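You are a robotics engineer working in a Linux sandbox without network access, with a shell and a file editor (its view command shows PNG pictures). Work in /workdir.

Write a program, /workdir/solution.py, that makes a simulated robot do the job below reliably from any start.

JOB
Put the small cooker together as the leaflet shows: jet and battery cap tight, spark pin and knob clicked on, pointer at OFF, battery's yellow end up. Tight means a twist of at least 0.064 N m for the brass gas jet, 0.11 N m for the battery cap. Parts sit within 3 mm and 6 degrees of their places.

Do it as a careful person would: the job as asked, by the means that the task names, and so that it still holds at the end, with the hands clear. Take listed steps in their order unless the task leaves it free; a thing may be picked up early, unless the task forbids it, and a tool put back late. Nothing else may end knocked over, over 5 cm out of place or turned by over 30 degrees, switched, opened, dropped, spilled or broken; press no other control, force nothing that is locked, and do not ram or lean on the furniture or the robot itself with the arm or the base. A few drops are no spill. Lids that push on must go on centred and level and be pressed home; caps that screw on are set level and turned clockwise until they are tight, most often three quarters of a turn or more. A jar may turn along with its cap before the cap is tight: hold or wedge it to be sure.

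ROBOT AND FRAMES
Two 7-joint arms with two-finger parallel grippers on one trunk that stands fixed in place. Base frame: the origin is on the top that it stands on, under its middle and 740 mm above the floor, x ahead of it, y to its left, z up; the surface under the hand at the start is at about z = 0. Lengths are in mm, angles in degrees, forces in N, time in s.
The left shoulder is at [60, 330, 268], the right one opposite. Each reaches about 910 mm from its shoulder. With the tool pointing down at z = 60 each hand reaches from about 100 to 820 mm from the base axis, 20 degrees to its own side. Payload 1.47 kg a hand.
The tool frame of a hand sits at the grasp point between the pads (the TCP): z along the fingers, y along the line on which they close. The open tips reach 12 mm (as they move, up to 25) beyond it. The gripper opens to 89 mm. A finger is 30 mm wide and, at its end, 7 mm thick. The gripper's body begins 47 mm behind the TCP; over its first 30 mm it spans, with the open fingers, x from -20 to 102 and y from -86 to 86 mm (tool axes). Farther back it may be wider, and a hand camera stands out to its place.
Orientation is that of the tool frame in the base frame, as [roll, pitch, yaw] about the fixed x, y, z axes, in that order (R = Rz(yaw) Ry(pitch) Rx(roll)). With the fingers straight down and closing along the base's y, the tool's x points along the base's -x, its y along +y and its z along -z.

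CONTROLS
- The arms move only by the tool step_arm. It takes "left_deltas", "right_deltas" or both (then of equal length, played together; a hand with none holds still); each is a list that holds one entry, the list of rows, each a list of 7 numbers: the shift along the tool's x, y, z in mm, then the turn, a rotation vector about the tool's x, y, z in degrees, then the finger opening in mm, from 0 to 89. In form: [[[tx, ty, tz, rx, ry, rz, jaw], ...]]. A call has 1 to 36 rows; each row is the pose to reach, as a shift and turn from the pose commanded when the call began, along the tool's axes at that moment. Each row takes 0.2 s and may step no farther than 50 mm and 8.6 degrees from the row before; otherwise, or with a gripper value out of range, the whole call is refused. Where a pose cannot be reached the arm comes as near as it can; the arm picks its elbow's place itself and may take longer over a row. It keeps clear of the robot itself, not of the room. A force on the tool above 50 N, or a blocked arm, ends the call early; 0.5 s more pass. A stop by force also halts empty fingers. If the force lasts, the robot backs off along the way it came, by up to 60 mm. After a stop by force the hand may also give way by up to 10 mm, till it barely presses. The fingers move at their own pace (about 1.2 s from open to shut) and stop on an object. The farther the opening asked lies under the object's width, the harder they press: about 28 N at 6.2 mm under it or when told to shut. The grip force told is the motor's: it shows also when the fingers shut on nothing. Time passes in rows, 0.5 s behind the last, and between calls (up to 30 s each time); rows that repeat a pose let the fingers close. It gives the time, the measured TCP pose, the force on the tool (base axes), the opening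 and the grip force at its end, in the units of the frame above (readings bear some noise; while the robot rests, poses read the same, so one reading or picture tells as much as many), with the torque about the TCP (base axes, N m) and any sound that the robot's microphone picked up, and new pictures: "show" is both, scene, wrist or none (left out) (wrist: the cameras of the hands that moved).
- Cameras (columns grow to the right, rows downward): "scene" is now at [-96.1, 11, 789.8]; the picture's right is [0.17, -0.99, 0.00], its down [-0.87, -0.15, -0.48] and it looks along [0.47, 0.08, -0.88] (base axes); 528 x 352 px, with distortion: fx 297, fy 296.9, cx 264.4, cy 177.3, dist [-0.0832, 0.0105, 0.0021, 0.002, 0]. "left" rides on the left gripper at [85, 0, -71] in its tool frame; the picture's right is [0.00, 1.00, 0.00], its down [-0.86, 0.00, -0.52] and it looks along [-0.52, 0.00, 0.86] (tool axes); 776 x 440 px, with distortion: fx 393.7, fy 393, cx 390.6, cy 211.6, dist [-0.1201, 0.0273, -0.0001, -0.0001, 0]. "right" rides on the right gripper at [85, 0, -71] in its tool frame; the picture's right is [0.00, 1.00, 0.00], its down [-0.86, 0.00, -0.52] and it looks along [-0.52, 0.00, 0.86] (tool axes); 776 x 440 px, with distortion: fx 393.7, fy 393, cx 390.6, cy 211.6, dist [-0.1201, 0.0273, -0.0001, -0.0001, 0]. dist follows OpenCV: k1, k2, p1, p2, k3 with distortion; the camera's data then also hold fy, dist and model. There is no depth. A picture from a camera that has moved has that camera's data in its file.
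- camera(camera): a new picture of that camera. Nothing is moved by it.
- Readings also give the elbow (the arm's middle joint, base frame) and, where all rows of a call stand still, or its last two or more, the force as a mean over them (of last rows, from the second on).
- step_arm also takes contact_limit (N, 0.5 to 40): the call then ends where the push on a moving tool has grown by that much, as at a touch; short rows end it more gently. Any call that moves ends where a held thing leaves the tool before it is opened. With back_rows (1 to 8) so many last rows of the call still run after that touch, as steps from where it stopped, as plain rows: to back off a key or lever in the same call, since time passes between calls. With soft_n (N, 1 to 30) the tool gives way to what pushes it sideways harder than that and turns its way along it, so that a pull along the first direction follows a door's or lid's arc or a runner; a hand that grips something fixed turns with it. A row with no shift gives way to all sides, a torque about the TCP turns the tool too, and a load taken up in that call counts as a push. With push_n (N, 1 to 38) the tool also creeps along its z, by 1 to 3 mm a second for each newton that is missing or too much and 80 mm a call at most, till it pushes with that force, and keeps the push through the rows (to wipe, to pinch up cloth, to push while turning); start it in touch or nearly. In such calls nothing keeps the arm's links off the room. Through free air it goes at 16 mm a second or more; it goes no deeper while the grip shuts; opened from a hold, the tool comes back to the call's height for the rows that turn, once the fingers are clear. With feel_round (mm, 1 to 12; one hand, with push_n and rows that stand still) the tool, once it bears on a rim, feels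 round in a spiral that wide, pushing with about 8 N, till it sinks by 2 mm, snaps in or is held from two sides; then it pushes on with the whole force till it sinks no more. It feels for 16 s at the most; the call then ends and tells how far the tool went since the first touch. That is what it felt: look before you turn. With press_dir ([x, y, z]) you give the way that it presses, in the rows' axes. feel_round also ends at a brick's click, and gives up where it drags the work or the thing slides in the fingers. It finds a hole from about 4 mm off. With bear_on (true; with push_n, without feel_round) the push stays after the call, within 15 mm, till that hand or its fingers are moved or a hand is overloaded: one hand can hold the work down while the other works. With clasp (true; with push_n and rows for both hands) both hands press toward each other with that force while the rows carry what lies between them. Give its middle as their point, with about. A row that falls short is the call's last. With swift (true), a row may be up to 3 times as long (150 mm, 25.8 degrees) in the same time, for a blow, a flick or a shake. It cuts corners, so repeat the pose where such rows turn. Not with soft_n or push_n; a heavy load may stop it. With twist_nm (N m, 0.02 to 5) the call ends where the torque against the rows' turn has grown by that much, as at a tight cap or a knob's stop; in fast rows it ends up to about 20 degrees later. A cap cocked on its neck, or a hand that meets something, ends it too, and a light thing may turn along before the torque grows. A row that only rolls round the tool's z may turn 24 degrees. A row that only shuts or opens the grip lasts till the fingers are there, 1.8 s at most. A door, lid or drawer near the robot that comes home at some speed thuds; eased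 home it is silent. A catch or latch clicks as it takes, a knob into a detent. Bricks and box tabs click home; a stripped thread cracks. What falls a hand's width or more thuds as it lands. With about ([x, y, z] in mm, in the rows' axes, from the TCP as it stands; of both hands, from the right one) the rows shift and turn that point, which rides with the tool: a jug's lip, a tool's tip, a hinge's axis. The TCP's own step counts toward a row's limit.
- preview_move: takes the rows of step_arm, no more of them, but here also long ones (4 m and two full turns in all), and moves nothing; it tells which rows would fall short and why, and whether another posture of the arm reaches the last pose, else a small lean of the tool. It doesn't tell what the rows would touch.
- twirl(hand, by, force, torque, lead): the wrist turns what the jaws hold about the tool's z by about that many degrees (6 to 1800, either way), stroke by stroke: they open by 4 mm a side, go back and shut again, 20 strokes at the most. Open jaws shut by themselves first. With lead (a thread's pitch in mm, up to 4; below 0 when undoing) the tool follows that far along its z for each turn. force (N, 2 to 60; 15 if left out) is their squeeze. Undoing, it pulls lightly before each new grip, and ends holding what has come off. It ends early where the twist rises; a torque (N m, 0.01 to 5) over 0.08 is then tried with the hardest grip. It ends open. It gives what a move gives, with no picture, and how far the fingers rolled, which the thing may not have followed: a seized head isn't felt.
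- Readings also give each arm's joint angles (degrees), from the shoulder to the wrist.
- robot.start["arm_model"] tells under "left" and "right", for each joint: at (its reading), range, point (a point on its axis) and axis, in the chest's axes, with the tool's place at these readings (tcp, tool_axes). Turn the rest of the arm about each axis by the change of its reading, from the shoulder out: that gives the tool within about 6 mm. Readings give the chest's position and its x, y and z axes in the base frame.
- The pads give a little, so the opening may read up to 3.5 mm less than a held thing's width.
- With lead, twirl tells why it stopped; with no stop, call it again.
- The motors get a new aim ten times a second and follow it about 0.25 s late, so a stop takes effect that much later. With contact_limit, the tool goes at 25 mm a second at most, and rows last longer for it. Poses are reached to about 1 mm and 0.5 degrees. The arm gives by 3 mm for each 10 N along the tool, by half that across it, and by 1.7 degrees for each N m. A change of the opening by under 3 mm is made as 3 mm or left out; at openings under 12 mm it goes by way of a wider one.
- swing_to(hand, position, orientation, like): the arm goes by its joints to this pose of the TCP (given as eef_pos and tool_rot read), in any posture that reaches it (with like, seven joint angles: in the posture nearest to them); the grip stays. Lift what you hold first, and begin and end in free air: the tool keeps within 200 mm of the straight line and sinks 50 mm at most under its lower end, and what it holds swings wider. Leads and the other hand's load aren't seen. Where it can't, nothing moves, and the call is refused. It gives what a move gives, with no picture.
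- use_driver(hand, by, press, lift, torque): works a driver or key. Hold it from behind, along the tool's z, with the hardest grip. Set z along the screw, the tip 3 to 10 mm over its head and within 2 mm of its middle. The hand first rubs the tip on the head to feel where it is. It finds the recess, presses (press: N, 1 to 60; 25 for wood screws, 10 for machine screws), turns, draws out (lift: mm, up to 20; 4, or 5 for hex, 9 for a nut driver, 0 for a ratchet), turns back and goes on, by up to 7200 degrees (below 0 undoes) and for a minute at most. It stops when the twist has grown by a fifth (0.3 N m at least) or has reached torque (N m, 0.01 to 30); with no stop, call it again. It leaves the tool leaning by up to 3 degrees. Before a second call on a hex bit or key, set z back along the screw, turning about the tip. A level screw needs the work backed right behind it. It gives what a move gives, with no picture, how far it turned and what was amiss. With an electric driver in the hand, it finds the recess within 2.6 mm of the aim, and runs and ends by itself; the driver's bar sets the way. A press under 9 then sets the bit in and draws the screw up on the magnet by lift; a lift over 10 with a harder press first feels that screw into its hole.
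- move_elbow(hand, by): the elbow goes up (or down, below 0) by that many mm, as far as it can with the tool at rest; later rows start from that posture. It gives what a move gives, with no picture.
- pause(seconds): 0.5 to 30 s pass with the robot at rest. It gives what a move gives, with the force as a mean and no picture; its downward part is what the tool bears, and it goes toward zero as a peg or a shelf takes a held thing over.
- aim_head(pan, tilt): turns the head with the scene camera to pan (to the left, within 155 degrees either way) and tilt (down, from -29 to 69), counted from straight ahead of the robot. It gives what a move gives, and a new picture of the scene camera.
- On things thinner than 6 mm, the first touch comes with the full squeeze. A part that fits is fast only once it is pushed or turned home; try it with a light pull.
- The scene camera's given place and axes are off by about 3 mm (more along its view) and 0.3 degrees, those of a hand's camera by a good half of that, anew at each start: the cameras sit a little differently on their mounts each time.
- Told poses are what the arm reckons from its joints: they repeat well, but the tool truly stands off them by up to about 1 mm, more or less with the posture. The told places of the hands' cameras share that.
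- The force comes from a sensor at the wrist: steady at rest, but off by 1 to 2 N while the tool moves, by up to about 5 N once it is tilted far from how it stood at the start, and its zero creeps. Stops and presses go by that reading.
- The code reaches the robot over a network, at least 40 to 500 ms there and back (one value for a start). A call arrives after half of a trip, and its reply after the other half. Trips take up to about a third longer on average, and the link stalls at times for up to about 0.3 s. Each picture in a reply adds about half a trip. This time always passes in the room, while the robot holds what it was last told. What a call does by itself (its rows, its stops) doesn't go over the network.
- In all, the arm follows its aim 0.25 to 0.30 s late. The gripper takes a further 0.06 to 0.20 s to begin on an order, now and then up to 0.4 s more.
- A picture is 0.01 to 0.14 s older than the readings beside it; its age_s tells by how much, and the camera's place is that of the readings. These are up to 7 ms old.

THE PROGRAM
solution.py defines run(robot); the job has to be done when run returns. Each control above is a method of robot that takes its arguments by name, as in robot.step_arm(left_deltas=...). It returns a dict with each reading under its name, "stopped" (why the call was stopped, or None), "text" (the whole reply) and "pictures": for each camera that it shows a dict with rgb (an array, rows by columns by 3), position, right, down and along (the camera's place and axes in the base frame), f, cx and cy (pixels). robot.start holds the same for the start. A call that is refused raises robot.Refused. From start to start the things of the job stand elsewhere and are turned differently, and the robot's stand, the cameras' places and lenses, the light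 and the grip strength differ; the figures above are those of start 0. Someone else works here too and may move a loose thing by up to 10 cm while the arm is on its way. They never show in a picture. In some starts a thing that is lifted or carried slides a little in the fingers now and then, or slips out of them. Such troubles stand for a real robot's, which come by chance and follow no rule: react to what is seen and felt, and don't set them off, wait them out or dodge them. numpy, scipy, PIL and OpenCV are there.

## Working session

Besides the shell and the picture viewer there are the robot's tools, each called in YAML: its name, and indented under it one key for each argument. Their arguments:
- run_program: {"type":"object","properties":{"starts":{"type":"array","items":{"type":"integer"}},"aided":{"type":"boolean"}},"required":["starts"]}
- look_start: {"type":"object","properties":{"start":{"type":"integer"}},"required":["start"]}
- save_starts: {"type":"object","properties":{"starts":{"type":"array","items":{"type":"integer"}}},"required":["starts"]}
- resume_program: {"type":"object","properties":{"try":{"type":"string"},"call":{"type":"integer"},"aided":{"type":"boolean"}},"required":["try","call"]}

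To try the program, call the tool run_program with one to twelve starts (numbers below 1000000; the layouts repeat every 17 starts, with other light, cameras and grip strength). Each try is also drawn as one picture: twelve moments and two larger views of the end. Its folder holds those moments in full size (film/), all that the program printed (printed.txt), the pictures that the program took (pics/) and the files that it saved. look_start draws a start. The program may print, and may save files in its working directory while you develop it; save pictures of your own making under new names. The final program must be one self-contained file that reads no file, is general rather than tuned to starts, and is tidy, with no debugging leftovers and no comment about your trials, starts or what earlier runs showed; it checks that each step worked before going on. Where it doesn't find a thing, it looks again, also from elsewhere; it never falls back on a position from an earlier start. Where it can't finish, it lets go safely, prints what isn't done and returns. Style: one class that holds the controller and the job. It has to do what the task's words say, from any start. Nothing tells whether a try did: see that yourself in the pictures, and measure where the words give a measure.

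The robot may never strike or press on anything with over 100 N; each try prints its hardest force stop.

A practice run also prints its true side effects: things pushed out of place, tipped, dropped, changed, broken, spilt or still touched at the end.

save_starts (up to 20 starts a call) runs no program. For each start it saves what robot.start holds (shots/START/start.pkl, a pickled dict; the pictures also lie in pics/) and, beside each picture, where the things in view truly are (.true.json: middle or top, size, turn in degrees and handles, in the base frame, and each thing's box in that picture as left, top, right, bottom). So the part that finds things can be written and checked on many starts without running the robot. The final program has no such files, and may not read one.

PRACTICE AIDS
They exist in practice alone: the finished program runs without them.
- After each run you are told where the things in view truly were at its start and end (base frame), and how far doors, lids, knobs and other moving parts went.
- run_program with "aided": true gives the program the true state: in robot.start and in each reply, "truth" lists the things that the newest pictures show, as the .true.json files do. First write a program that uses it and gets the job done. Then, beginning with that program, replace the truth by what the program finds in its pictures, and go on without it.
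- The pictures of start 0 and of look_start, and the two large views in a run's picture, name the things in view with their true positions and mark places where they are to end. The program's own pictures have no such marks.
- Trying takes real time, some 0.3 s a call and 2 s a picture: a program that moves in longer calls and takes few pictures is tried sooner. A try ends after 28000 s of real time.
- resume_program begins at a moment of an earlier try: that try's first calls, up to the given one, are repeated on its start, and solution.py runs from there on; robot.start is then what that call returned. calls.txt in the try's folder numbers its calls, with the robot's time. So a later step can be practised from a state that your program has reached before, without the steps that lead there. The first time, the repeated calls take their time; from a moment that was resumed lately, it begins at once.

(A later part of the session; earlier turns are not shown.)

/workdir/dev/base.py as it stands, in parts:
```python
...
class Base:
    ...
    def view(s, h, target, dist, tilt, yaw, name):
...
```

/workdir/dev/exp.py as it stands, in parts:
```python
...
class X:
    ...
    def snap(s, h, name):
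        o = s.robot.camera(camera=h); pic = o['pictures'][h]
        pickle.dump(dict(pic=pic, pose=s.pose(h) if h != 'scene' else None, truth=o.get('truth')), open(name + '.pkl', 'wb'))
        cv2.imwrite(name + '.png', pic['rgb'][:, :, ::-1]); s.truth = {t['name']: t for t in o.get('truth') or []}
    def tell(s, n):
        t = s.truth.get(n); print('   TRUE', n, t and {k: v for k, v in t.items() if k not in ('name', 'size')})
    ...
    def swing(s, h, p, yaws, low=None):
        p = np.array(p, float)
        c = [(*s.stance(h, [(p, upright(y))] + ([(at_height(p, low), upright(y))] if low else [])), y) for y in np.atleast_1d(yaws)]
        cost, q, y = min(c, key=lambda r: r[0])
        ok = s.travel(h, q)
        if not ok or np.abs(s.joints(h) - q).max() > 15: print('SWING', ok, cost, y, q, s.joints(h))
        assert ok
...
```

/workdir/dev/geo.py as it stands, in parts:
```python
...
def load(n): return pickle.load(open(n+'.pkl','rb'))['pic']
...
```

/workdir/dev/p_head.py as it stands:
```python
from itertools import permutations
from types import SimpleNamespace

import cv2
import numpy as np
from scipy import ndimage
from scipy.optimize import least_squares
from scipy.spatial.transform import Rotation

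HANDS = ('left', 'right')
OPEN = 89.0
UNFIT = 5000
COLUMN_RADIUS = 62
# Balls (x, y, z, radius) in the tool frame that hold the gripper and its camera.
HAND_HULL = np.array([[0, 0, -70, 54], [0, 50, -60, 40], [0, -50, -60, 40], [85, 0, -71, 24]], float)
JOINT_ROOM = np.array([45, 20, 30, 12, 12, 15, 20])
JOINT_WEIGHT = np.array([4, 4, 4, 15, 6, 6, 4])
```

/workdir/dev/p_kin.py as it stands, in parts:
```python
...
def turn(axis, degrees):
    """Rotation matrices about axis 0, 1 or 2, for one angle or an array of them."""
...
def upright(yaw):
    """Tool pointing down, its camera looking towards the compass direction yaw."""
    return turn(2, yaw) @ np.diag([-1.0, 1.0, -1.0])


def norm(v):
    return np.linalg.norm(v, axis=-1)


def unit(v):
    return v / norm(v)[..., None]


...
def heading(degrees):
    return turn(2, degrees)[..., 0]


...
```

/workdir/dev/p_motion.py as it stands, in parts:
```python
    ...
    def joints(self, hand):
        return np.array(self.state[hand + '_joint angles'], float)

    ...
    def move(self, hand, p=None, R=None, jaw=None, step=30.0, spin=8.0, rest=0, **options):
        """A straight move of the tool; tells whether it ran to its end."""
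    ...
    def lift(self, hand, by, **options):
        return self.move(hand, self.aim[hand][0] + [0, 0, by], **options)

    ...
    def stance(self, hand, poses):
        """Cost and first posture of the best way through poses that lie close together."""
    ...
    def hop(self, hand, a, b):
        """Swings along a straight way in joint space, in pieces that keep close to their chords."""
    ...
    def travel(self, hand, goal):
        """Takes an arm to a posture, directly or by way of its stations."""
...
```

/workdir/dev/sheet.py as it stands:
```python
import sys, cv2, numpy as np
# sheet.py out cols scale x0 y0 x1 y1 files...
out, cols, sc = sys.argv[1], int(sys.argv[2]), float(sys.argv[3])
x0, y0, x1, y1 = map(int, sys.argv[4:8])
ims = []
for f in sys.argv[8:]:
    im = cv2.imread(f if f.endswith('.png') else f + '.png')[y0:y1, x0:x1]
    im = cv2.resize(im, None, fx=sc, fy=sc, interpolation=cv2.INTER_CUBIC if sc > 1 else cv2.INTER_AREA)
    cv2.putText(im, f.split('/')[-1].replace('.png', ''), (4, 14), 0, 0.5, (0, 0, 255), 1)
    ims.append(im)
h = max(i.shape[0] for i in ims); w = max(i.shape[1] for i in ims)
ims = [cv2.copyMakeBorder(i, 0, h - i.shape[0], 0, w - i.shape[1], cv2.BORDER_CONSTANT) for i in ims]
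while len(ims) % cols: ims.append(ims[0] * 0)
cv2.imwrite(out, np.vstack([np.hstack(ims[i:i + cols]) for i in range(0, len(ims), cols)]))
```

View /tmp/a.png

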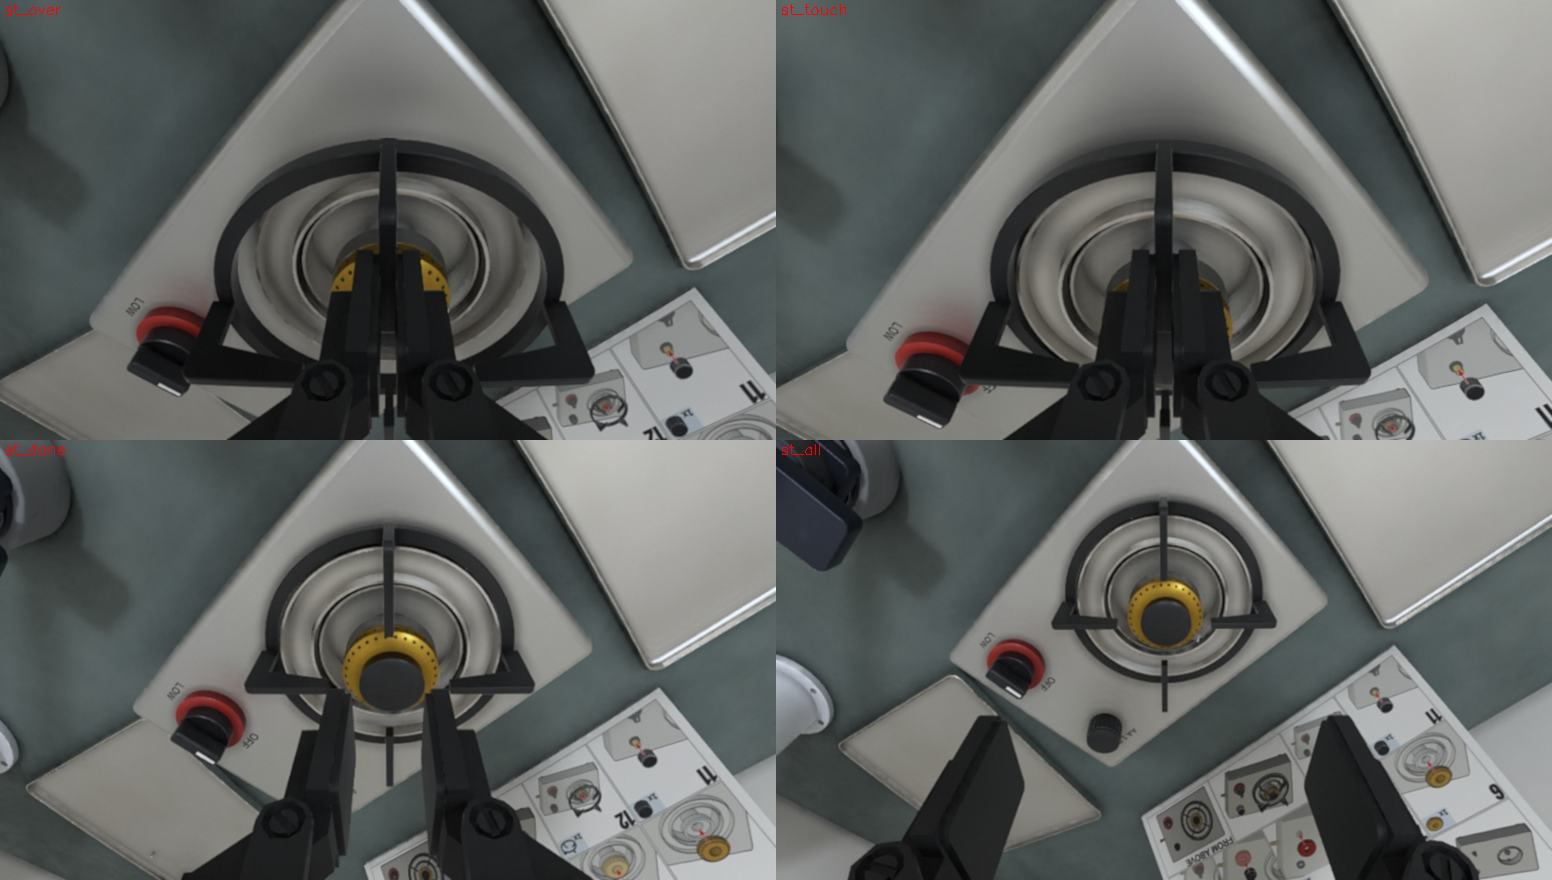

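```bash
cd /workdir/dev; python - <<'E'
s=open('exp.py').read()
if 'def look(' not in s:
    s=s.replace("    def tell(s, n):","""    def look(s, h, T, az, theta, d, name):
        c = []
        for a in np.atleast_1d(az):
            R = upright(a) @ turn(1, 31.2 - theta)
            p = np.array(T, float) - d * (R @ [-0.518, 0, 0.855]) - R @ [85, 0, -71]
            c.append((*s.stance(h, [(p, R)]), a))
        cost, q, a = min(c, key=lambda r: r[0])
        if cost > UNFIT or not s.travel(h, q): print('no look', name, cost); return
        s.move(h, rest=1); s.snap(h, name)
    def tell(s, n):""")
    s=s.replace("truth=o.get('truth'))","truth=o.get('truth'), width=s.state.get(h + '_width'))")
open('exp.py','w').write(s)
E
cat > e1.py <<'E'
ANY = np.arange(0, 360, 30)
def run(robot):
    b = X(robot); W = np.array([279.0, 139.7])
    b.swing('left', [330, 450, 250], ANY)
    for h in ('right', 'left'):
        b.swing(h, [*W, 150], [90]); q = b.joints(h)
        for k, a in enumerate((-135, -45, 45, 135)):
            q[6] = a; b.hop(h, b.joints(h), q.copy()); b.move(h, rest=1); b.snap(h, 'cal_%s_%d' % (h, k))
        b.lift(h, 110, rest=1); q = b.joints(h)
        for k, a in enumerate((135, 45, -45, -135)):
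            q[6] = a; b.hop(h, b.joints(h), q.copy()); b.move(h, rest=1); b.snap(h, 'cal_%s_%d' % (h, k + 4))
        if h == 'right':
            for n, T in (('valve', (233, -3, 80)), ('neck', (340, 2.5, 75))):
                for k, (az, th) in enumerate((([0, 30, 60], 10), ([90, 120], 45), ([180, 210], 45))):
                    b.look(h, T, az, th, 150, '%s_%d' % (n, k))
            b.swing(h, [330, -250, 200], ANY)
            for n, T in (('jet', (263, -341, 14)), ('knob', (235, -259, 18)), ('bat', (400, -371, 30)), ('pin', (331, -356, 26)), ('cap', (200, -328, 17))):
                for k, (az, th, d) in enumerate((([150, 180, 210], 12, 160), ([210, 240], 40, 155))):
                    b.look(h, T, az, th, d, '%s_%d' % (n, k))
            b.look(h, (290, -345, 20), [250, 260, 270], 62, 200, 'row_0')
            b.look(h, (370, -345, 20), [270, 280, 300], 62, 200, 'row_1')
            b.swing(h, [330, -250, 200], ANY)
            b.look(h, (290, -280, 0), [180], 0, 420, 'sv_r0')
            b.look(h, (290, -280, 0), [0], 0, 420, 'sv_r1')
            b.swing(h, [330, -380, 250], ANY)
    b.swing(h, [330, 400, 200], ANY)
    for n, T in (('cup', (225, 508, 25)), ('fr', (222, 401, 14)), ('crown', (238, 327, 13)), ('stand', (387, 403, 30))):
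        for k, (az, th, d) in enumerate((([150, 180, 210], 12, 170 + 60 * (n == 'stand')), ([90, 120, 60], 40, 180 + 40 * (n == 'stand')))):
            b.look(h, T, az, th, d, '%s_%d' % (n, k))
    b.swing(h, [330, 550, 200], ANY)
    b.look(h, (225, 480, 20), [-90, -100, -110], 68, 210, 'row_2')
    b.swing(h, [330, 450, 200], ANY)
    b.look(h, (260, 400, 0), [180], 0, 420, 'sv_l0')
    b.look(h, (260, 400, 0), [0], 0, 420, 'sv_l1')
E
./mk
```

```text
(no output)
```

run_program:
  starts: [0]
  aided: true

```text
start 0: the program ran to its end; ended at 256 s after 171 calls; force stops 0; side effects: none; picture: runs/023_start0/film.png
truly, at the start (base frame, mm): small cooker body middle [281.0, 82.0, 45.0], turned -87.0 degrees; burner cup middle [225.0, 508.0, 25.0], turned -27.0 degrees; drip ring middle [380.0, -249.0, 10.0], turned -102.0 degrees; brass flame ring middle [222.0, 401.0, 14.0], turned 79.0 degrees; burner crown middle [238.0, 327.0, 13.0], turned -92.0 degrees; round pot stand middle [387.0, 403.0, 29.0], turned -92.0 degrees; knob collar middle [223.0, -148.0, 9.0], turned -176.0 degrees; ignition battery middle [400.0, -371.0, 29.0], turned -102.0 degrees; brass gas jet middle [263.0, -341.0, 14.0], turned 78.0 degrees; spark pin middle [331.0, -356.0, 26.0], turned 78.0 degrees; flame knob middle [235.0, -259.0, 18.0], turned -52.0 degrees; battery cap middle [200.0, -328.0, 17.0], turned 78.0 degrees; fittings tray middle [320.0, -267.0, 9.0], turned -102.0 degrees; leaflet middle [622.0, 71.0, 133.0], turned -87.0 degrees
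truly, at the end (base frame, mm): small cooker body middle [281.0, 82.0, 45.0], turned -87.0 degrees; burner cup middle [225.0, 508.0, 25.0], turned -27.0 degrees; drip ring middle [380.0, -249.0, 10.0], turned -102.0 degrees; brass flame ring middle [222.0, 401.0, 14.0], turned 79.0 degrees; burner crown middle [238.0, 327.0, 13.0], turned -92.0 degrees; round pot stand middle [387.0, 403.0, 29.0], turned -92.0 degrees; knob collar middle [223.0, -148.0, 9.0], turned -176.0 degrees; ignition battery middle [400.0, -371.0, 29.0], turned -102.0 degrees; brass gas jet middle [263.0, -341.0, 14.0], turned 78.0 degrees; spark pin middle [331.0, -356.0, 26.0], turned 78.0 degrees; flame knob middle [235.0, -259.0, 18.0], turned -52.0 degrees; battery cap middle [200.0, -328.0, 17.0], turned 78.0 degrees; fittings tray middle [320.0, -267.0, 9.0], turned -102.0 degrees; burner tray middle [341.0, 405.0, 7.0], turned -92.0 degrees
no look cap_0 5432.542646296555
```

```bash
cd /workdir; cd $(dev/last); ls *.png | tr '\n' ' '; python ../../dev/sheet.py /tmp/a.png 2 1 0 0 776 440 row_0 row_1 row_2 sv_r0 sv_r1 sv_l0 sv_l1 cal_right_0
```

```text
bat_0.png bat_1.png cal_left_0.png cal_left_1.png cal_left_2.png cal_left_3.png cal_left_4.png cal_left_5.png cal_left_6.png cal_left_7.png cal_right_0.png cal_right_1.png cal_right_2.png cal_right_3.png cal_right_4.png cal_right_5.png cal_right_6.png cal_right_7.png cap_1.png crown_0.png crown_1.png cup_0.png cup_1.png film.png fr_0.png fr_1.png jet_0.png jet_1.png knob_0.png knob_1.png neck_0.png neck_1.png neck_2.png pin_0.png pin_1.png row_0.png row_1.png row_2.png stand_0.png stand_1.png sv_l0.png sv_l1.png sv_r0.png sv_r1.png valve_0.png valve_1.png valve_2.png 
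```

View /tmp/a.png

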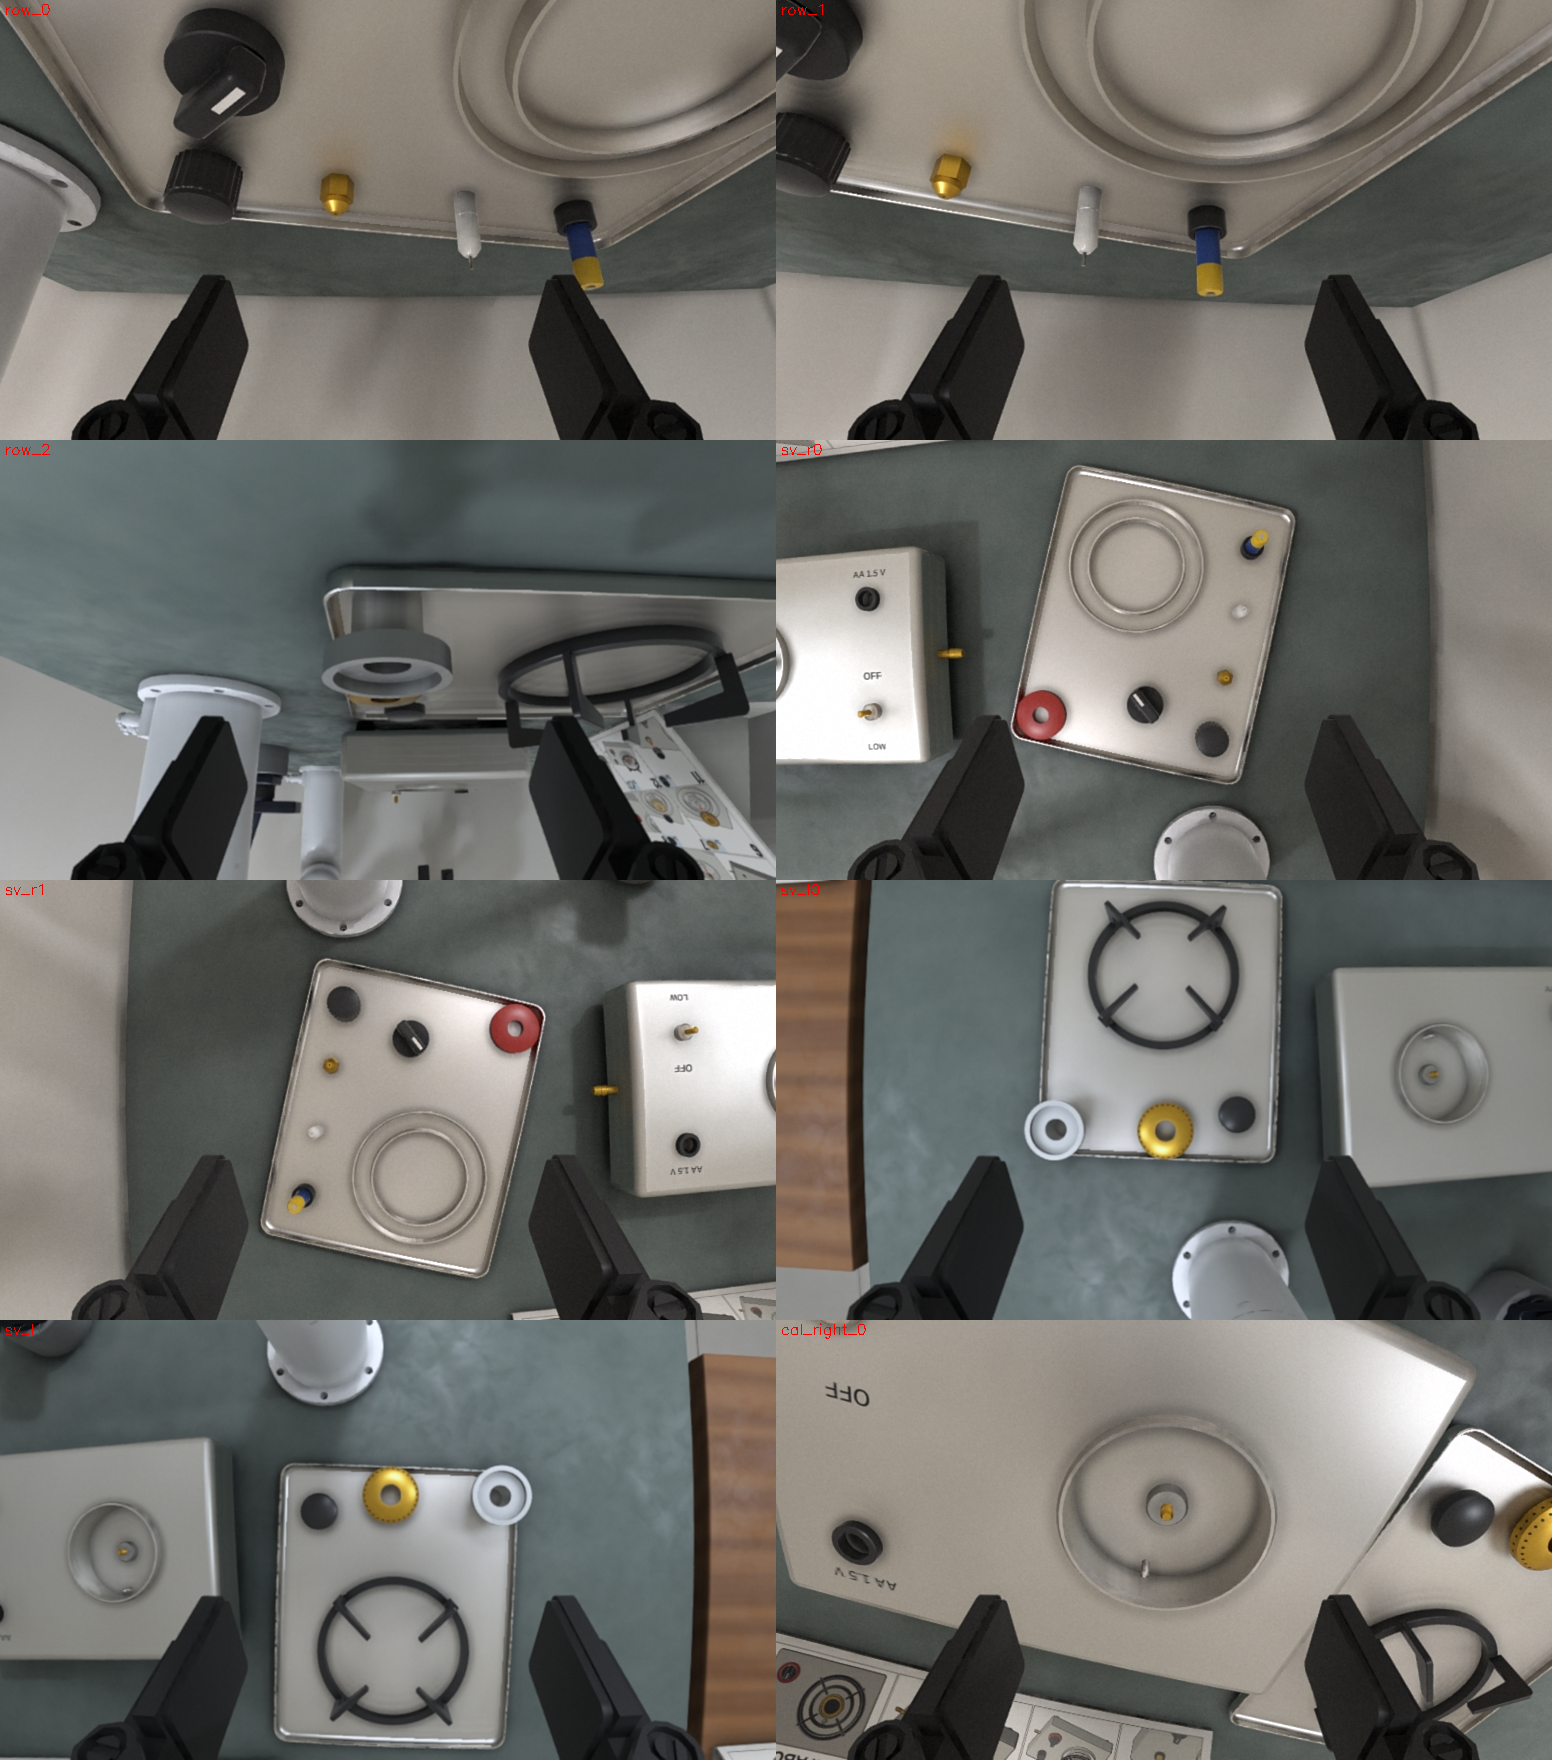

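```bash
cd /workdir/dev; python - <<'E'
import pickle
d=pickle.load(open('../runs/023_start0/cal_right_0.pkl','rb'))
print({k:v for k,v in d['pic'].items() if k!='rgb'}); print(d['pose'], d['width'])
import numpy as np
p,R=d['pose']; P=d['pic']
print(R.T@(np.array(P['position'])-p), np.array([P['right'],P['down'],P['along']])@R)
for n in ('cal_left_3','cal_left_6','sv_l0','sv_r0'):
    d=pickle.load(open('../runs/023_start0/%s.pkl'%n,'rb'));p,R=d['pose']; P=d['pic']
    print(R.T@(np.array(P['position'])-p), (np.array([P['right'],P['down'],P['along']])@R)[2])
for s in range(17):
    st=pickle.load(open('../shots/%d/start.pkl'%s,'rb')); P=st['pictures']['right']; L=st['pictures']['left']
    print(s, st['left_eef_pos'], st['right_eef_pos'], st['right_tool_rot'], st['chest position'], P['rgb'].shape, round(P['f']), np.round(P['dist'][:2],2), round(L['f']), np.round(np.array(P['position'])-st['right_eef_pos']), np.round(P['along'],2))
E
```

```text
{'position': array([197.9, 109.1, 220.2]), 'right': array([-0.3493,  0.937 , -0.0057]), 'down': array([0.8028, 0.3024, 0.5141]), 'along': array([ 0.4834,  0.1749, -0.8578]), 'f': 393.7, 'cx': 390.6, 'cy': 211.6, 'fy': 393.0, 'dist': array([-1.201e-01,  2.730e-02, -1.000e-04, -1.000e-04,  0.000e+00]), 'model': 'radial', 'age_s': 0.037}
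(array([278.4, 139.2, 149.7]), array([[-0.93727628, -0.34858134, -0.00205496],
       [-0.34856992,  0.93727203, -0.00448846],
       [ 0.00349065, -0.00349063, -0.99998782]])) 88.9
[ 86.18878611  -0.39717939 -70.19861393] [[ 7.60689120e-04  1.00000325e+00  2.21204075e-03]
 [-8.56058398e-01  1.79542644e-03 -5.17100769e-01]
 [-5.17038514e-01 -1.58108082e-03  8.56011148e-01]]
[ 84.3251358    0.11666931 -71.75296413] [-5.18002256e-01 -1.13264623e-04  8.55302034e-01]
[ 8.55871103e+01  8.41524588e-02 -7.20999270e+01] [-5.15820388e-01 -7.26156845e-04  8.56713523e-01]
[ 85.79966812   0.77508838 -71.56979942] [-5.15677062e-01  5.95370123e-04  8.56783884e-01]
[ 84.04846467   0.41498334 -70.40662878] [-0.51696086  0.00189489  0.85600718]
0 [361.1, 150.8, 377.7] [441.7, -138.2, 281.7] [180.0, 0.0, -180.0] [-0.2, -0.0, 268.1] (440, 776, 3) 394 [-0.12  0.03] 394 [-86.  -1.  70.] [ 0.52 -0.   -0.86]
1 [345.2, 308.4, 379.9] [385.6, -67.6, 301.3] [180.0, 0.0, -179.9] [-0.0, 0.1, 267.8] (440, 776, 3) 394 [-0.12  0.03] 394 [-85.   1.  69.] [ 0.52  0.   -0.85]
2 [362.5, 147.8, 345.5] [407.7, -218.5, 299.2] [-180.0, 0.0, 180.0] [0.2, 0.0, 268.1] (440, 776, 3) 394 [-0.12  0.03] 394 [-85.  -1.  70.] [ 0.52 -0.   -0.86]
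3 [462.9, -13.9, 302.0] [315.7, -430.6, 378.2] [-179.7, -0.1, 179.7] [0.1, -0.0, 268.2] (440, 776, 3) 394 [-0.12  0.03] 394 [-86.   1.  70.] [ 0.52 -0.01 -0.86]
4 [419.5, 195.4, 295.0] [360.8, -151.9, 311.5] [180.0, -0.1, -180.0] [0.1, -0.1, 267.8] (440, 776, 3) 394 [-0.12  0.03] 394 [-84.  -1.  70.] [ 0.52  0.   -0.86]
5 [385.1, 256.0, 352.2] [366.2, -139.0, 346.7] [179.9, 0.0, 179.9] [0.1, 0.0, 267.9] (440, 776, 3) 394 [-0.12  0.03] 394 [-85.  -1.  70.] [ 0.52  0.   -0.86]
6 [345.3, 308.4, 338.1] [388.9, -44.9, 311.3] [-179.9, 0.0, -180.0] [0.1, -0.0, 268.1] (440, 776, 3) 394 [-0.12  0.03] 394 [-84.  -1.  70.] [ 0.52 -0.   -0.86]
7 [361.4, 150.4, 376.4] [438.1, -148.3, 291.5] [180.0, 0.0, -179.9] [0.1, 0.0, 268.0] (440, 776, 3) 394 [-0.12  0.03] 394 [-86.   1.  70.] [ 0.52  0.   -0.86]
8 [379.3, 96.7, 293.8] [469.1, -402.9, 281.2] [180.0, 0.0, 180.0] [0.0, 0.1, 267.9] (440, 776, 3) 394 [-0.12  0.03] 394 [-85.  -1.  70.] [ 0.52  0.   -0.86]
9 [358.3, 429.2, 333.3] [462.7, -16.6, 309.1] [180.0, 0.0, 180.0] [0.1, 0.1, 268.0] (440, 776, 3) 394 [-0.12  0.03] 394 [-86.   0.  70.] [ 0.52  0.   -0.86]
10 [319.3, -25.6, 382.8] [66.4, -623.6, 305.3] [180.0, 0.0, -180.0] [0.0, -0.0, 268.0] (440, 776, 3) 394 [-0.12  0.03] 394 [-85.  -1.  70.] [ 0.52  0.   -0.86]
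11 [384.7, -73.3, 356.1] [66.2, -623.5, 377.1] [180.0, 0.0, -180.0] [-0.0, 0.0, 268.0] (440, 776, 3) 394 [-0.12  0.03] 394 [-84.   1.  70.] [ 0.52  0.   -0.86]
12 [390.5, 248.6, 348.5] [361.5, -152.0, 330.8] [-180.0, 0.1, -179.8] [0.2, 0.0, 268.0] (440, 776, 3) 394 [-0.12  0.03] 394 [-84.   1.  70.] [ 0.52  0.   -0.86]
13 [462.7, -0.4, 335.9] [66.0, -624.0, 280.2] [-179.9, 0.0, 179.9] [0.0, 0.1, 268.1] (440, 776, 3) 394 [-0.12  0.03] 394 [-84.   2.  70.] [ 0.52 -0.   -0.86]
14 [430.2, 403.7, 314.7] [462.5, -2.4, 305.3] [180.0, 0.0, -180.0] [-0.1, -0.1, 268.1] (440, 776, 3) 394 [-0.12  0.03] 394 [-86.   1.  70.] [ 0.52 -0.   -0.86]
15 [365.2, 142.2, 363.9] [368.5, -131.3, 350.4] [-180.0, 0.0, -179.9] [0.1, 0.1, 268.1] (440, 776, 3) 394 [-0.12  0.03] 394 [-86.  -1.  70.] [ 0.52 -0.   -0.86]
16 [507.7, 85.7, 316.3] [450.6, -404.1, 294.6] [-180.0, -0.1, 180.0] [0.0, -0.0, 267.9] (440, 776, 3) 394 [-0.12  0.03] 394 [-85.  -1.  70.] [ 0.52 -0.   -0.86]
```

```bash
cd /workdir/dev; python - <<'E'
import pickle, glob, numpy as np
from scipy.spatial.transform import Rotation as Ro
np.set_printoptions(precision=2, suppress=True, linewidth=170)
s,c=0.5165,np.sqrt(1-0.5165**2)
M=np.array([[0,1,0],[-c,0,-s],[-s,0,c]])
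for n in ['cal_right_%d'%k for k in range(8)]+['valve_0','valve_1','jet_0','jet_1','sv_r0','sv_r1']+['cal_left_%d'%k for k in range(8)]+['cup_0','cup_1','sv_l0','sv_l1']:
    d=pickle.load(open('../runs/023_start0/%s.pkl'%n,'rb'));p,R=d['pose']; P=d['pic']
    e=P['position']-p-R@[85,0,-71]; A=np.array([P['right'],P['down'],P['along']])
    rv=Ro.from_matrix(A.T@M@R.T).as_rotvec(degrees=True)
    print('%-12s'%n, p, 'base',e,'tool',R.T@e,'rot base',rv,'tool',R.T@rv)
E
```

```text
cal_right_0  [278.4 139.2 149.7] base [-0.98 -0.79 -0.8 ] tool [ 1.19 -0.4   0.8 ] rot base [-0.11 -0.08  0.04] tool [ 0.13 -0.04 -0.04]
cal_right_1  [278.3 139.5 149.8] base [-1.16 -0.69 -0.9 ] tool [-0.24 -1.33  0.91] rot base [-0.14 -0.05  0.05] tool [ 0.01 -0.14 -0.05]
cal_right_2  [278.2 139.6 150.1] base [-0.91 -0.83 -1.1 ] tool [-1.14  0.45  1.11] rot base [-0.09  0.01 -0.04] tool [-0.08 -0.04  0.04]
cal_right_3  [278.7 139.3 149.7] base [-0.84 -0.91 -1.  ] tool [0.56 1.1  1.  ] rot base [-0.03  0.01  0.01] tool [-0.02  0.03 -0.01]
cal_right_4  [277.2 139.5 260.7] base [-0.84 -0.91 -0.8 ] tool [0.56 1.1  0.8 ] rot base [-0.03  0.    0.03] tool [-0.01  0.03 -0.03]
cal_right_5  [277.5 139.6 260.5] base [-0.5  -0.86 -0.95] tool [-0.77  0.62  0.96] rot base [-0.14 -0.01  0.02] tool [-0.14 -0.04 -0.02]
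cal_right_6  [277.1 139.7 260.6] base [-0.78 -1.04 -0.9 ] tool [-0.69 -1.09  0.91] rot base [-0.07 -0.    0.02] tool [ 0.02 -0.07 -0.02]
cal_right_7  [277.3 139.3 260.5] base [-0.98 -0.67 -1.2 ] tool [ 1.14 -0.29  1.2 ] rot base [-0.07 -0.1   0.02] tool [ 0.1  -0.07 -0.02]
valve_0      [260.3  -3.1 130.6] base [-0.99 -1.01 -1.15] tool [ 0.52 -1.01  1.43] rot base [-0.05 -0.09 -0.05] tool [ 0.03 -0.09  0.06]
valve_1      [236.5  -8.5 137.3] base [-0.76 -0.49 -1.1 ] tool [0.3  0.91 1.05] rot base [-0.01 -0.01  0.03] tool [-0.    0.02 -0.03]
jet_0        [ 242.6 -352.7   75.5] base [-0.61 -1.   -0.9 ] tool [-1.27  0.56  0.51] rot base [-0.08 -0.    0.02] tool [-0.06 -0.04 -0.05]
jet_1        [ 266.8 -338.3   75.3] base [-0.88 -0.93 -0.69] tool [-1.11  0.37  0.87] rot base [-0.12 -0.04 -0.03] tool [-0.11 -0.03  0.05]
sv_r0        [ 254.1 -280.1  314.9] base [-0.51 -0.41 -1.  ] tool [-0.95  0.41  0.59] rot base [-0.11  0.03  0.01] tool [-0.09 -0.03 -0.07]
sv_r1        [ 325.4 -280.1  315. ] base [-0.93 -1.12 -1.07] tool [ 0.24 -1.12  1.4 ] rot base [-0.03 -0.05 -0.01] tool [ 0.02 -0.05  0.02]
cal_left_0   [278.2 139.3 149.7] base [ 0.06 -0.68  0.9 ] tool [-0.03 -0.68 -0.9 ] rot base [-0.04 -0.06 -0.01] tool [ 0.04 -0.06  0.01]
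cal_left_1   [278.  139.5 149.6] base [-0.09 -0.86  1.  ] tool [ 0.85  0.13 -1.  ] rot base [-0.04 -0.08  0.02] tool [ 0.08  0.05 -0.02]
cal_left_2   [278.1 139.6 149.5] base [ 0.11 -0.8   0.8 ] tool [ 0.07  0.8  -0.8 ] rot base [-0.06  0.01  0.03] tool [-0.06 -0.01 -0.03]
cal_left_3   [278.3 139.7 150. ] base [ 0.15 -0.67  0.75] tool [-0.67  0.12 -0.75] rot base [-0.1   0.01  0.  ] tool [ 0.01 -0.1  -0.  ]
cal_left_4   [278.4 139.5 259.8] base [ 0.06 -0.73  1.05] tool [-0.73  0.01 -1.05] rot base [-0.11 -0.02  0.05] tool [-0.01 -0.11 -0.05]
cal_left_5   [278.2 139.5 259.5] base [ 0.25 -0.52  1.1 ] tool [ 0.21  0.54 -1.1 ] rot base [-0.12  0.02  0.04] tool [-0.12 -0.03 -0.04]
cal_left_6   [278.  139.4 259.6] base [-0.04 -0.6   1.1 ] tool [ 0.59  0.08 -1.1 ] rot base [-0.05 -0.04 -0.03] tool [0.03 0.05 0.03]
cal_left_7   [277.9 139.5 260.1] base [ 0.06 -0.7   1.1 ] tool [-0.   -0.71 -1.1 ] rot base [-0.11 -0.1   0.  ] tool [ 0.12 -0.09 -0.  ]
cup_0        [206.5 518.6  96.1] base [ 0.46 -0.8   1.  ] tool [ 1.08  0.46 -0.68] rot base [-0.1  -0.01 -0.06] tool [-0.1   0.06  0.03]
cup_1        [235.1 490.2 105.4] base [ 0.12 -0.83  1.07] tool [ 0.61  0.31 -1.18] rot base [-0.06  0.   -0.03] tool [-0.03  0.05  0.03]
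sv_l0        [224.  399.6 315.2] base [ 0.39 -0.78  0.9 ] tool [ 0.8   0.78 -0.57] rot base [-0.04 -0.06 -0.01] tool [-0.04  0.06 -0.01]
sv_l1        [295.5 399.9 315.1] base [ 0.03 -0.56  0.84] tool [ 0.41 -0.56 -0.73] rot base [-0.08 -0.1   0.04] tool [ 0.09 -0.1   0.01]
```

```bash
cd /workdir/dev; cat > p_shape.py <<'E'

# ---------------------------------------------------------------- shapes

def pose_of(p, R=None):
    """A rigid placement as a 4 x 4 matrix."""
    T = np.eye(4)
    T[:3, 3], T[:3, :3] = p, np.eye(3) if R is None else R
    return T


def carry(T, points):
    return points @ T[:3, :3].T + T[:3, 3]


def loft(rings, paint, spacing):
    """A closed surface through rings of points, with sample points along all its edges."""
    a = np.asarray(rings, float)
    b, d = np.roll(a, -1, 1), np.roll(a, -1, 0)
    c = np.roll(b, -1, 0)
    normal = np.cross(c - a, d - b)
    normal *= np.sign(np.sum(normal * (a - a.mean((0, 1)))))
    area = norm(normal) / 2
    normal /= 2 * area[..., None] + 1e-9
    start, run = np.stack([a, a]).reshape(-1, 3), np.stack([b - a, d - a]).reshape(-1, 3)
    sides = np.stack([np.stack([normal, np.roll(normal, 1, axis)], -2) for axis in (0, 1)]).reshape(-1, 2, 3)
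    count = np.ceil(norm(run) / spacing - 1e-6).astype(int) * np.all(norm(sides) > 0.5, axis=1)
    edge = np.repeat(np.arange(len(count)), count)
    share = (np.arange(len(edge)) - np.repeat(count.cumsum() - count, count) + 0.5) / count[edge]
    faces = area > 1e-3
    return dict(quads=np.stack([a, b, c, d], -2)[faces], normals=normal[faces], areas=area[faces],
                paints=np.full(faces.sum(), paint), points=start[edge] + run[edge] * share[:, None],
                tangents=unit(run[edge]), sides=sides[edge], lengths=norm(run[edge]) / count[edge])


def lathe(profile, paint=GREY, at=(0, 0), corners=48, spread=(0, 0), spacing=3.0):
    """A turned shape from (radius, height) pairs; spread draws its quarters apart into a rounded box."""
    r, z = np.array(profile, float).T
    way = heading((np.arange(corners) + 0.5) * 360 / corners)
    middles = np.sign(way) * [*spread, 0] + [*at, 0]
    return loft(middles + r[:, None, None] * way / np.cos(np.pi / corners) + z[:, None, None] * [0, 0, 1], paint, spacing)


def plate(outline, thickness, paint, yaw=0, hub=None):
    """An upright plate from (x, z) pairs, all of which can be seen from its hub."""
    x, z = np.array(outline, float).T
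    face = np.stack([x, 0 * x, z], -1)
    middle = 0 * face + (face.mean(0) if hub is None else [hub[0], 0, hub[1]])
    half = np.array([0, thickness / 2, 0])
    rings = np.array([middle - half, face - half, face + half, middle + half])
    return loft(rings @ turn(2, yaw).T, paint, 3.0)


def shape(*pieces):
    """One shape from pieces; an edge is a crease where its two faces meet at a marked angle."""
    s = SimpleNamespace(**{key: np.concatenate([piece[key] for piece in pieces]) for key in pieces[0]})
    s.crease = np.sum(s.sides[:, 0] * s.sides[:, 1], axis=1) < 0.88
    s.middle = (s.points.min(0) + s.points.max(0)) / 2
    s.radius = norm(s.points - s.middle).max()
    return s
E
cat > p_see.py <<'E'

# ---------------------------------------------------------------- pictures

def make_view(picture, camera):
    """A picture with its camera's placement, its edge directions and its kinds of paint."""
    rgb = picture['rgb'].astype(np.float32)
    tone = cv2.GaussianBlur(np.sqrt(rgb + 25) * 16, (0, 0), 0.8)
    gx, gy = (cv2.Sobel(tone, cv2.CV_32F, *order, scale=0.125) for order in ((1, 0), (0, 1)))
    xx, xy, yy = ((a * b).sum(-1) for a, b in ((gx, gx), (gx, gy), (gy, gy)))
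    grain = np.sqrt(np.median(xx + yy))
    floor = max(3.0, 2.5 * grain)
    edges = np.stack([xx - yy, 2 * xy], -1) / (xx + yy + floor ** 2)[..., None]
    return SimpleNamespace(
        tone=tone, edges=edges, floor=floor, rgb=rgb, eye=camera[:3, 3], axes=camera[:3, :3],
        focal=np.array([picture['f'], picture.get('fy', picture['f'])]),
        centre=np.array([picture['cx'], picture['cy']]), lens=np.array(picture.get('dist', np.zeros(5))))


def project(view, points):
    """Pixels of points; those behind or far beside the camera fall outside the picture."""
    c = (points - view.eye) @ view.axes
    x, y = np.moveaxis(np.clip(c[..., :2] / np.maximum(c[..., 2:], 1), -1.4, 1.4), -1, 0)
    k1, k2, p1, p2, k3 = view.lens
    rr = x * x + y * y
    gain = 1 + rr * (k1 + rr * (k2 + rr * k3)) + 2 * (p1 * y + p2 * x)
    return np.stack([x * gain + p2 * rr, y * gain + p1 * rr], -1) * view.focal + view.centre


def in_picture(view, pixels, margin=3):
    return np.all((pixels > margin) & (pixels < np.array(view.tone.shape[1::-1]) - 1 - margin), axis=-1)


def sample(image, pixels):
    """Picture values at a table of pixels."""
    return cv2.remap(image, pixels.astype(np.float32), None, cv2.INTER_LINEAR)


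def hidden(eye, points, things):
    """Which points the placed shapes hide from an eye."""
    covered = np.zeros(len(points), bool)
    for s, T in things:
        rays, middle = (points - eye) @ T[:3, :3], (carry(T, s.middle) - eye) @ T[:3, :3]
        near = np.flatnonzero(~covered & (norm(np.cross(unit(rays), middle)) < s.radius))
        if len(near):
            corners, rays = s.quads - s.middle + middle, rays[near].astype(np.float32)
            depth = np.sum(corners[:, 0] * s.normals, axis=1)
            fence = np.cross(corners, np.roll(corners, -1, 1)) * np.sign(depth)[:, None, None]
            fence *= np.sign(np.sum(np.cross(corners[:, 2] - corners[:, 0], corners[:, 3] - corners[:, 1]) * s.normals, axis=1))[:, None, None]
            behind = rays @ (s.normals * np.sign(depth)[:, None]).T.astype(np.float32) > np.abs(depth) + 0.35
            for k in range(4):
                behind &= rays @ fence[:, k].T.astype(np.float32) >= 0
            covered[near] = behind.any(axis=1)
    return covered


def outline(s, T, eye, others=(), most=500):
    """Indices of the edge points of a placed shape that show from an eye."""
    facing = np.einsum('nkj,nj->nk', s.sides, (eye - T[:3, 3]) @ T[:3, :3] - s.points) > 0
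    index = np.flatnonzero((facing[:, 0] != facing[:, 1]) | s.crease & facing[:, 0])
    index = index[np.unique(np.linspace(0, len(index) - 1, min(len(index), most)).astype(int))]
    return index[~hidden(eye, carry(T, s.points[index]), [(s, T), *others])]


def edge_pixels(view, s, T, index):
    """Pixels of edge points, and the directions across the edges there."""
    pixels = project(view, carry(T, s.points[index]))
    along = project(view, carry(T, s.points[index] + 0.1 * s.tangents[index])) - pixels
    return pixels, along[:, ::-1] * [1, -1] / (norm(along)[:, None] + 1e-9)


def nearest_edges(view, pixels, across, reach):
    """Offsets from pixels to the edges that the picture shows beside them, and how sure each is."""
    steps = np.arange(-reach - 1, reach + 1.1, 0.5)
    line = pixels[:, None] + steps[:, None] * across[:, None]
    slope = norm(sample(view.tone, line + 0.5 * across[:, None]) - sample(view.tone, line - 0.5 * across[:, None]))
    doubled = np.stack([across[:, 0] ** 2 - across[:, 1] ** 2, 2 * across[:, 0] * across[:, 1]], -1)
    clear = np.maximum(0, np.sum(sample(view.edges, line) * doubled[:, None], axis=-1))[:, 1:-1]
    before, here, after = slope[:, :-2], slope[:, 1:-1], slope[:, 2:]
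    worth = ((here >= before) & (here > after)) * clear * np.sqrt(here) * np.exp(-(steps[1:-1] / reach) ** 2 * 1.5)
    best = np.arange(len(pixels)), worth.argmax(axis=1)
    shift = 0.25 * (after - before)[best] / np.maximum((2 * here - before - after)[best], 1e-6)
    return steps[1:-1][best[1]] + np.clip(shift, -0.25, 0.25), clear[best] * (worth[best] > 0)
E
cat > lab.py <<'E'
import pickle, glob, sys, os
D='/workdir/dev/'
for f in ('p_head.py','p_kin.py','p_shape.py','p_parts.py','p_see.py'): exec(open(D+f).read())
np.set_printoptions(precision=2, suppress=True, linewidth=170)
R0='/workdir/runs/'
def cam_of(P):
    A=np.array([P['right'],P['down'],P['along']]).T
    return pose_of(P['position'], Rotation.from_matrix(A).as_matrix())
CAL={'right':([-0.85,-0.85,-0.95],[-0.08,-0.03,0.01]),'left':([0.1,-0.7,0.95],[-0.075,-0.04,0.0])}
def load(n, hand=None):
    d=pickle.load(open(n+'.pkl','rb')); C=cam_of(d['pic']); p,R=d['pose']
    if hand is None: hand='right' if (C[:3,3]-p-R@[85,0,-71])[2]<0 else 'left'
    t,r=CAL[hand]; C[:3,3]-=t; C[:3,:3]=Rotation.from_rotvec(r,degrees=True).inv().as_matrix()@C[:3,:3]
    v=make_view(d['pic'],C); v.tool=pose_of(p,R); v.width=d.get('width'); v.hand=hand; v.name=os.path.basename(n)
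    v.truth={t['name']:t for t in d.get('truth') or []}
    return v
def crop(v, things, size=420, pad=12, draw=True, others=()):
    s,T=things[0]; px=project(v,carry(T,s.points)); px=px[in_picture(v,px,-20)]
    c=(px.min(0)+px.max(0))/2; half=(px.max(0)-px.min(0)).max()/2+pad; k=size/(2*half)
    M=np.array([[k,0,size/2-k*c[0]],[0,k,size/2-k*c[1]]])
    im=cv2.warpAffine(v.rgb[:,:,::-1],M,(size,size),flags=cv2.INTER_CUBIC); im=(np.clip(im/255,0,1)**0.75*255).astype(np.uint8).copy()
    if draw:
        for s,T in things:
            i=outline(s,T,v.eye,[t for t in things if t[0] is not s]+list(others),2000); px,ac=edge_pixels(v,s,T,i)
            for q in px@M[:,:2].T+M[:,2]:
                if np.abs(q).max()<5000: cv2.circle(im,tuple(int(x) for x in np.round(q*8)),7,(255,0,255),-1,cv2.LINE_AA,3)
    cv2.putText(im,v.name,(4,14),0,0.5,(0,0,255),1)
    return im
def sheet(ims,cols,out='/tmp/a.png'):
    ims=list(ims)
    while len(ims)%cols: ims.append(ims[0]*0)
    cv2.imwrite(out,np.vstack([np.hstack(ims[i:i+cols]) for i in range(0,len(ims),cols)]))
E
cat >> p_head.py <<'E'
GREY, BRASS, RED, BLACK, BLUE = range(5)
E
cat > p_parts.py <<'E'

BODY = shape(
    lathe([(9, 8), (9, 65), (4, 70), (0, 70)], at=(45, 0), corners=16, spread=(136, 96), spacing=8),
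    lathe([(47, 49), (47, 70), (47, 77), (44, 77), (44, 50), (10, 50), (10, 57), (0, 57), (0, 49)]),
    lathe([(0, 56), (3, 56), (3, 65.5), (0, 65.5)], BRASS, corners=24),
    lathe([(0, 49), (2, 49), (2, 62), (0, 62)], at=(0, 37), corners=16),
    lathe([(0, 70), (8, 70), (8, 78.5), (0, 78.5)], at=(140, -52.4), corners=32),
    lathe([(0, 78), (3, 78), (3, 90), (0, 90)], BRASS, at=(140, -52.4), corners=24),
    lathe([(7.5, 70), (11.8, 70), (11.8, 76.5), (7.5, 76.5)], BLACK, at=(140, 55), corners=32))
E
cat > t1.py <<'E'
from lab import *
T=pose_of([278.0,139.6,0],turn(2,-87))
vs=[load(R0+'023_start0/'+n) for n in ('cal_right_0','cal_right_2','cal_left_1','cal_left_3','valve_0','valve_1','valve_2','neck_0','neck_1','neck_2')]
def sub(c,r):
    s=shape(lathe([(0,60),(r,60),(r,80),(0,80)],at=c)); s.crease[:]=False; s.sides[:]=0; return s
ims=[]
for v in vs[:4]: ims.append(crop(v,[(sub((0,0),45),T),(BODY,T)],520))
for v in vs[4:6]: ims.append(crop(v,[(sub((140,-52),12),T),(BODY,T)],520))
for v in vs[7:]: ims.append(crop(v,[(sub((140,55),12),T),(BODY,T)],520))
sheet(ims,3)
E
sed -i 's/    index = index\[np.unique/    if not len(index):\n        return index\n    index = index[np.unique/' p_see.py; sed -i 's/for t in things if t\[0\] is not s\]/for t in things[1:] if t[0] is not s]/' lab.py; python t1.py
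```

```text
(no output)
```

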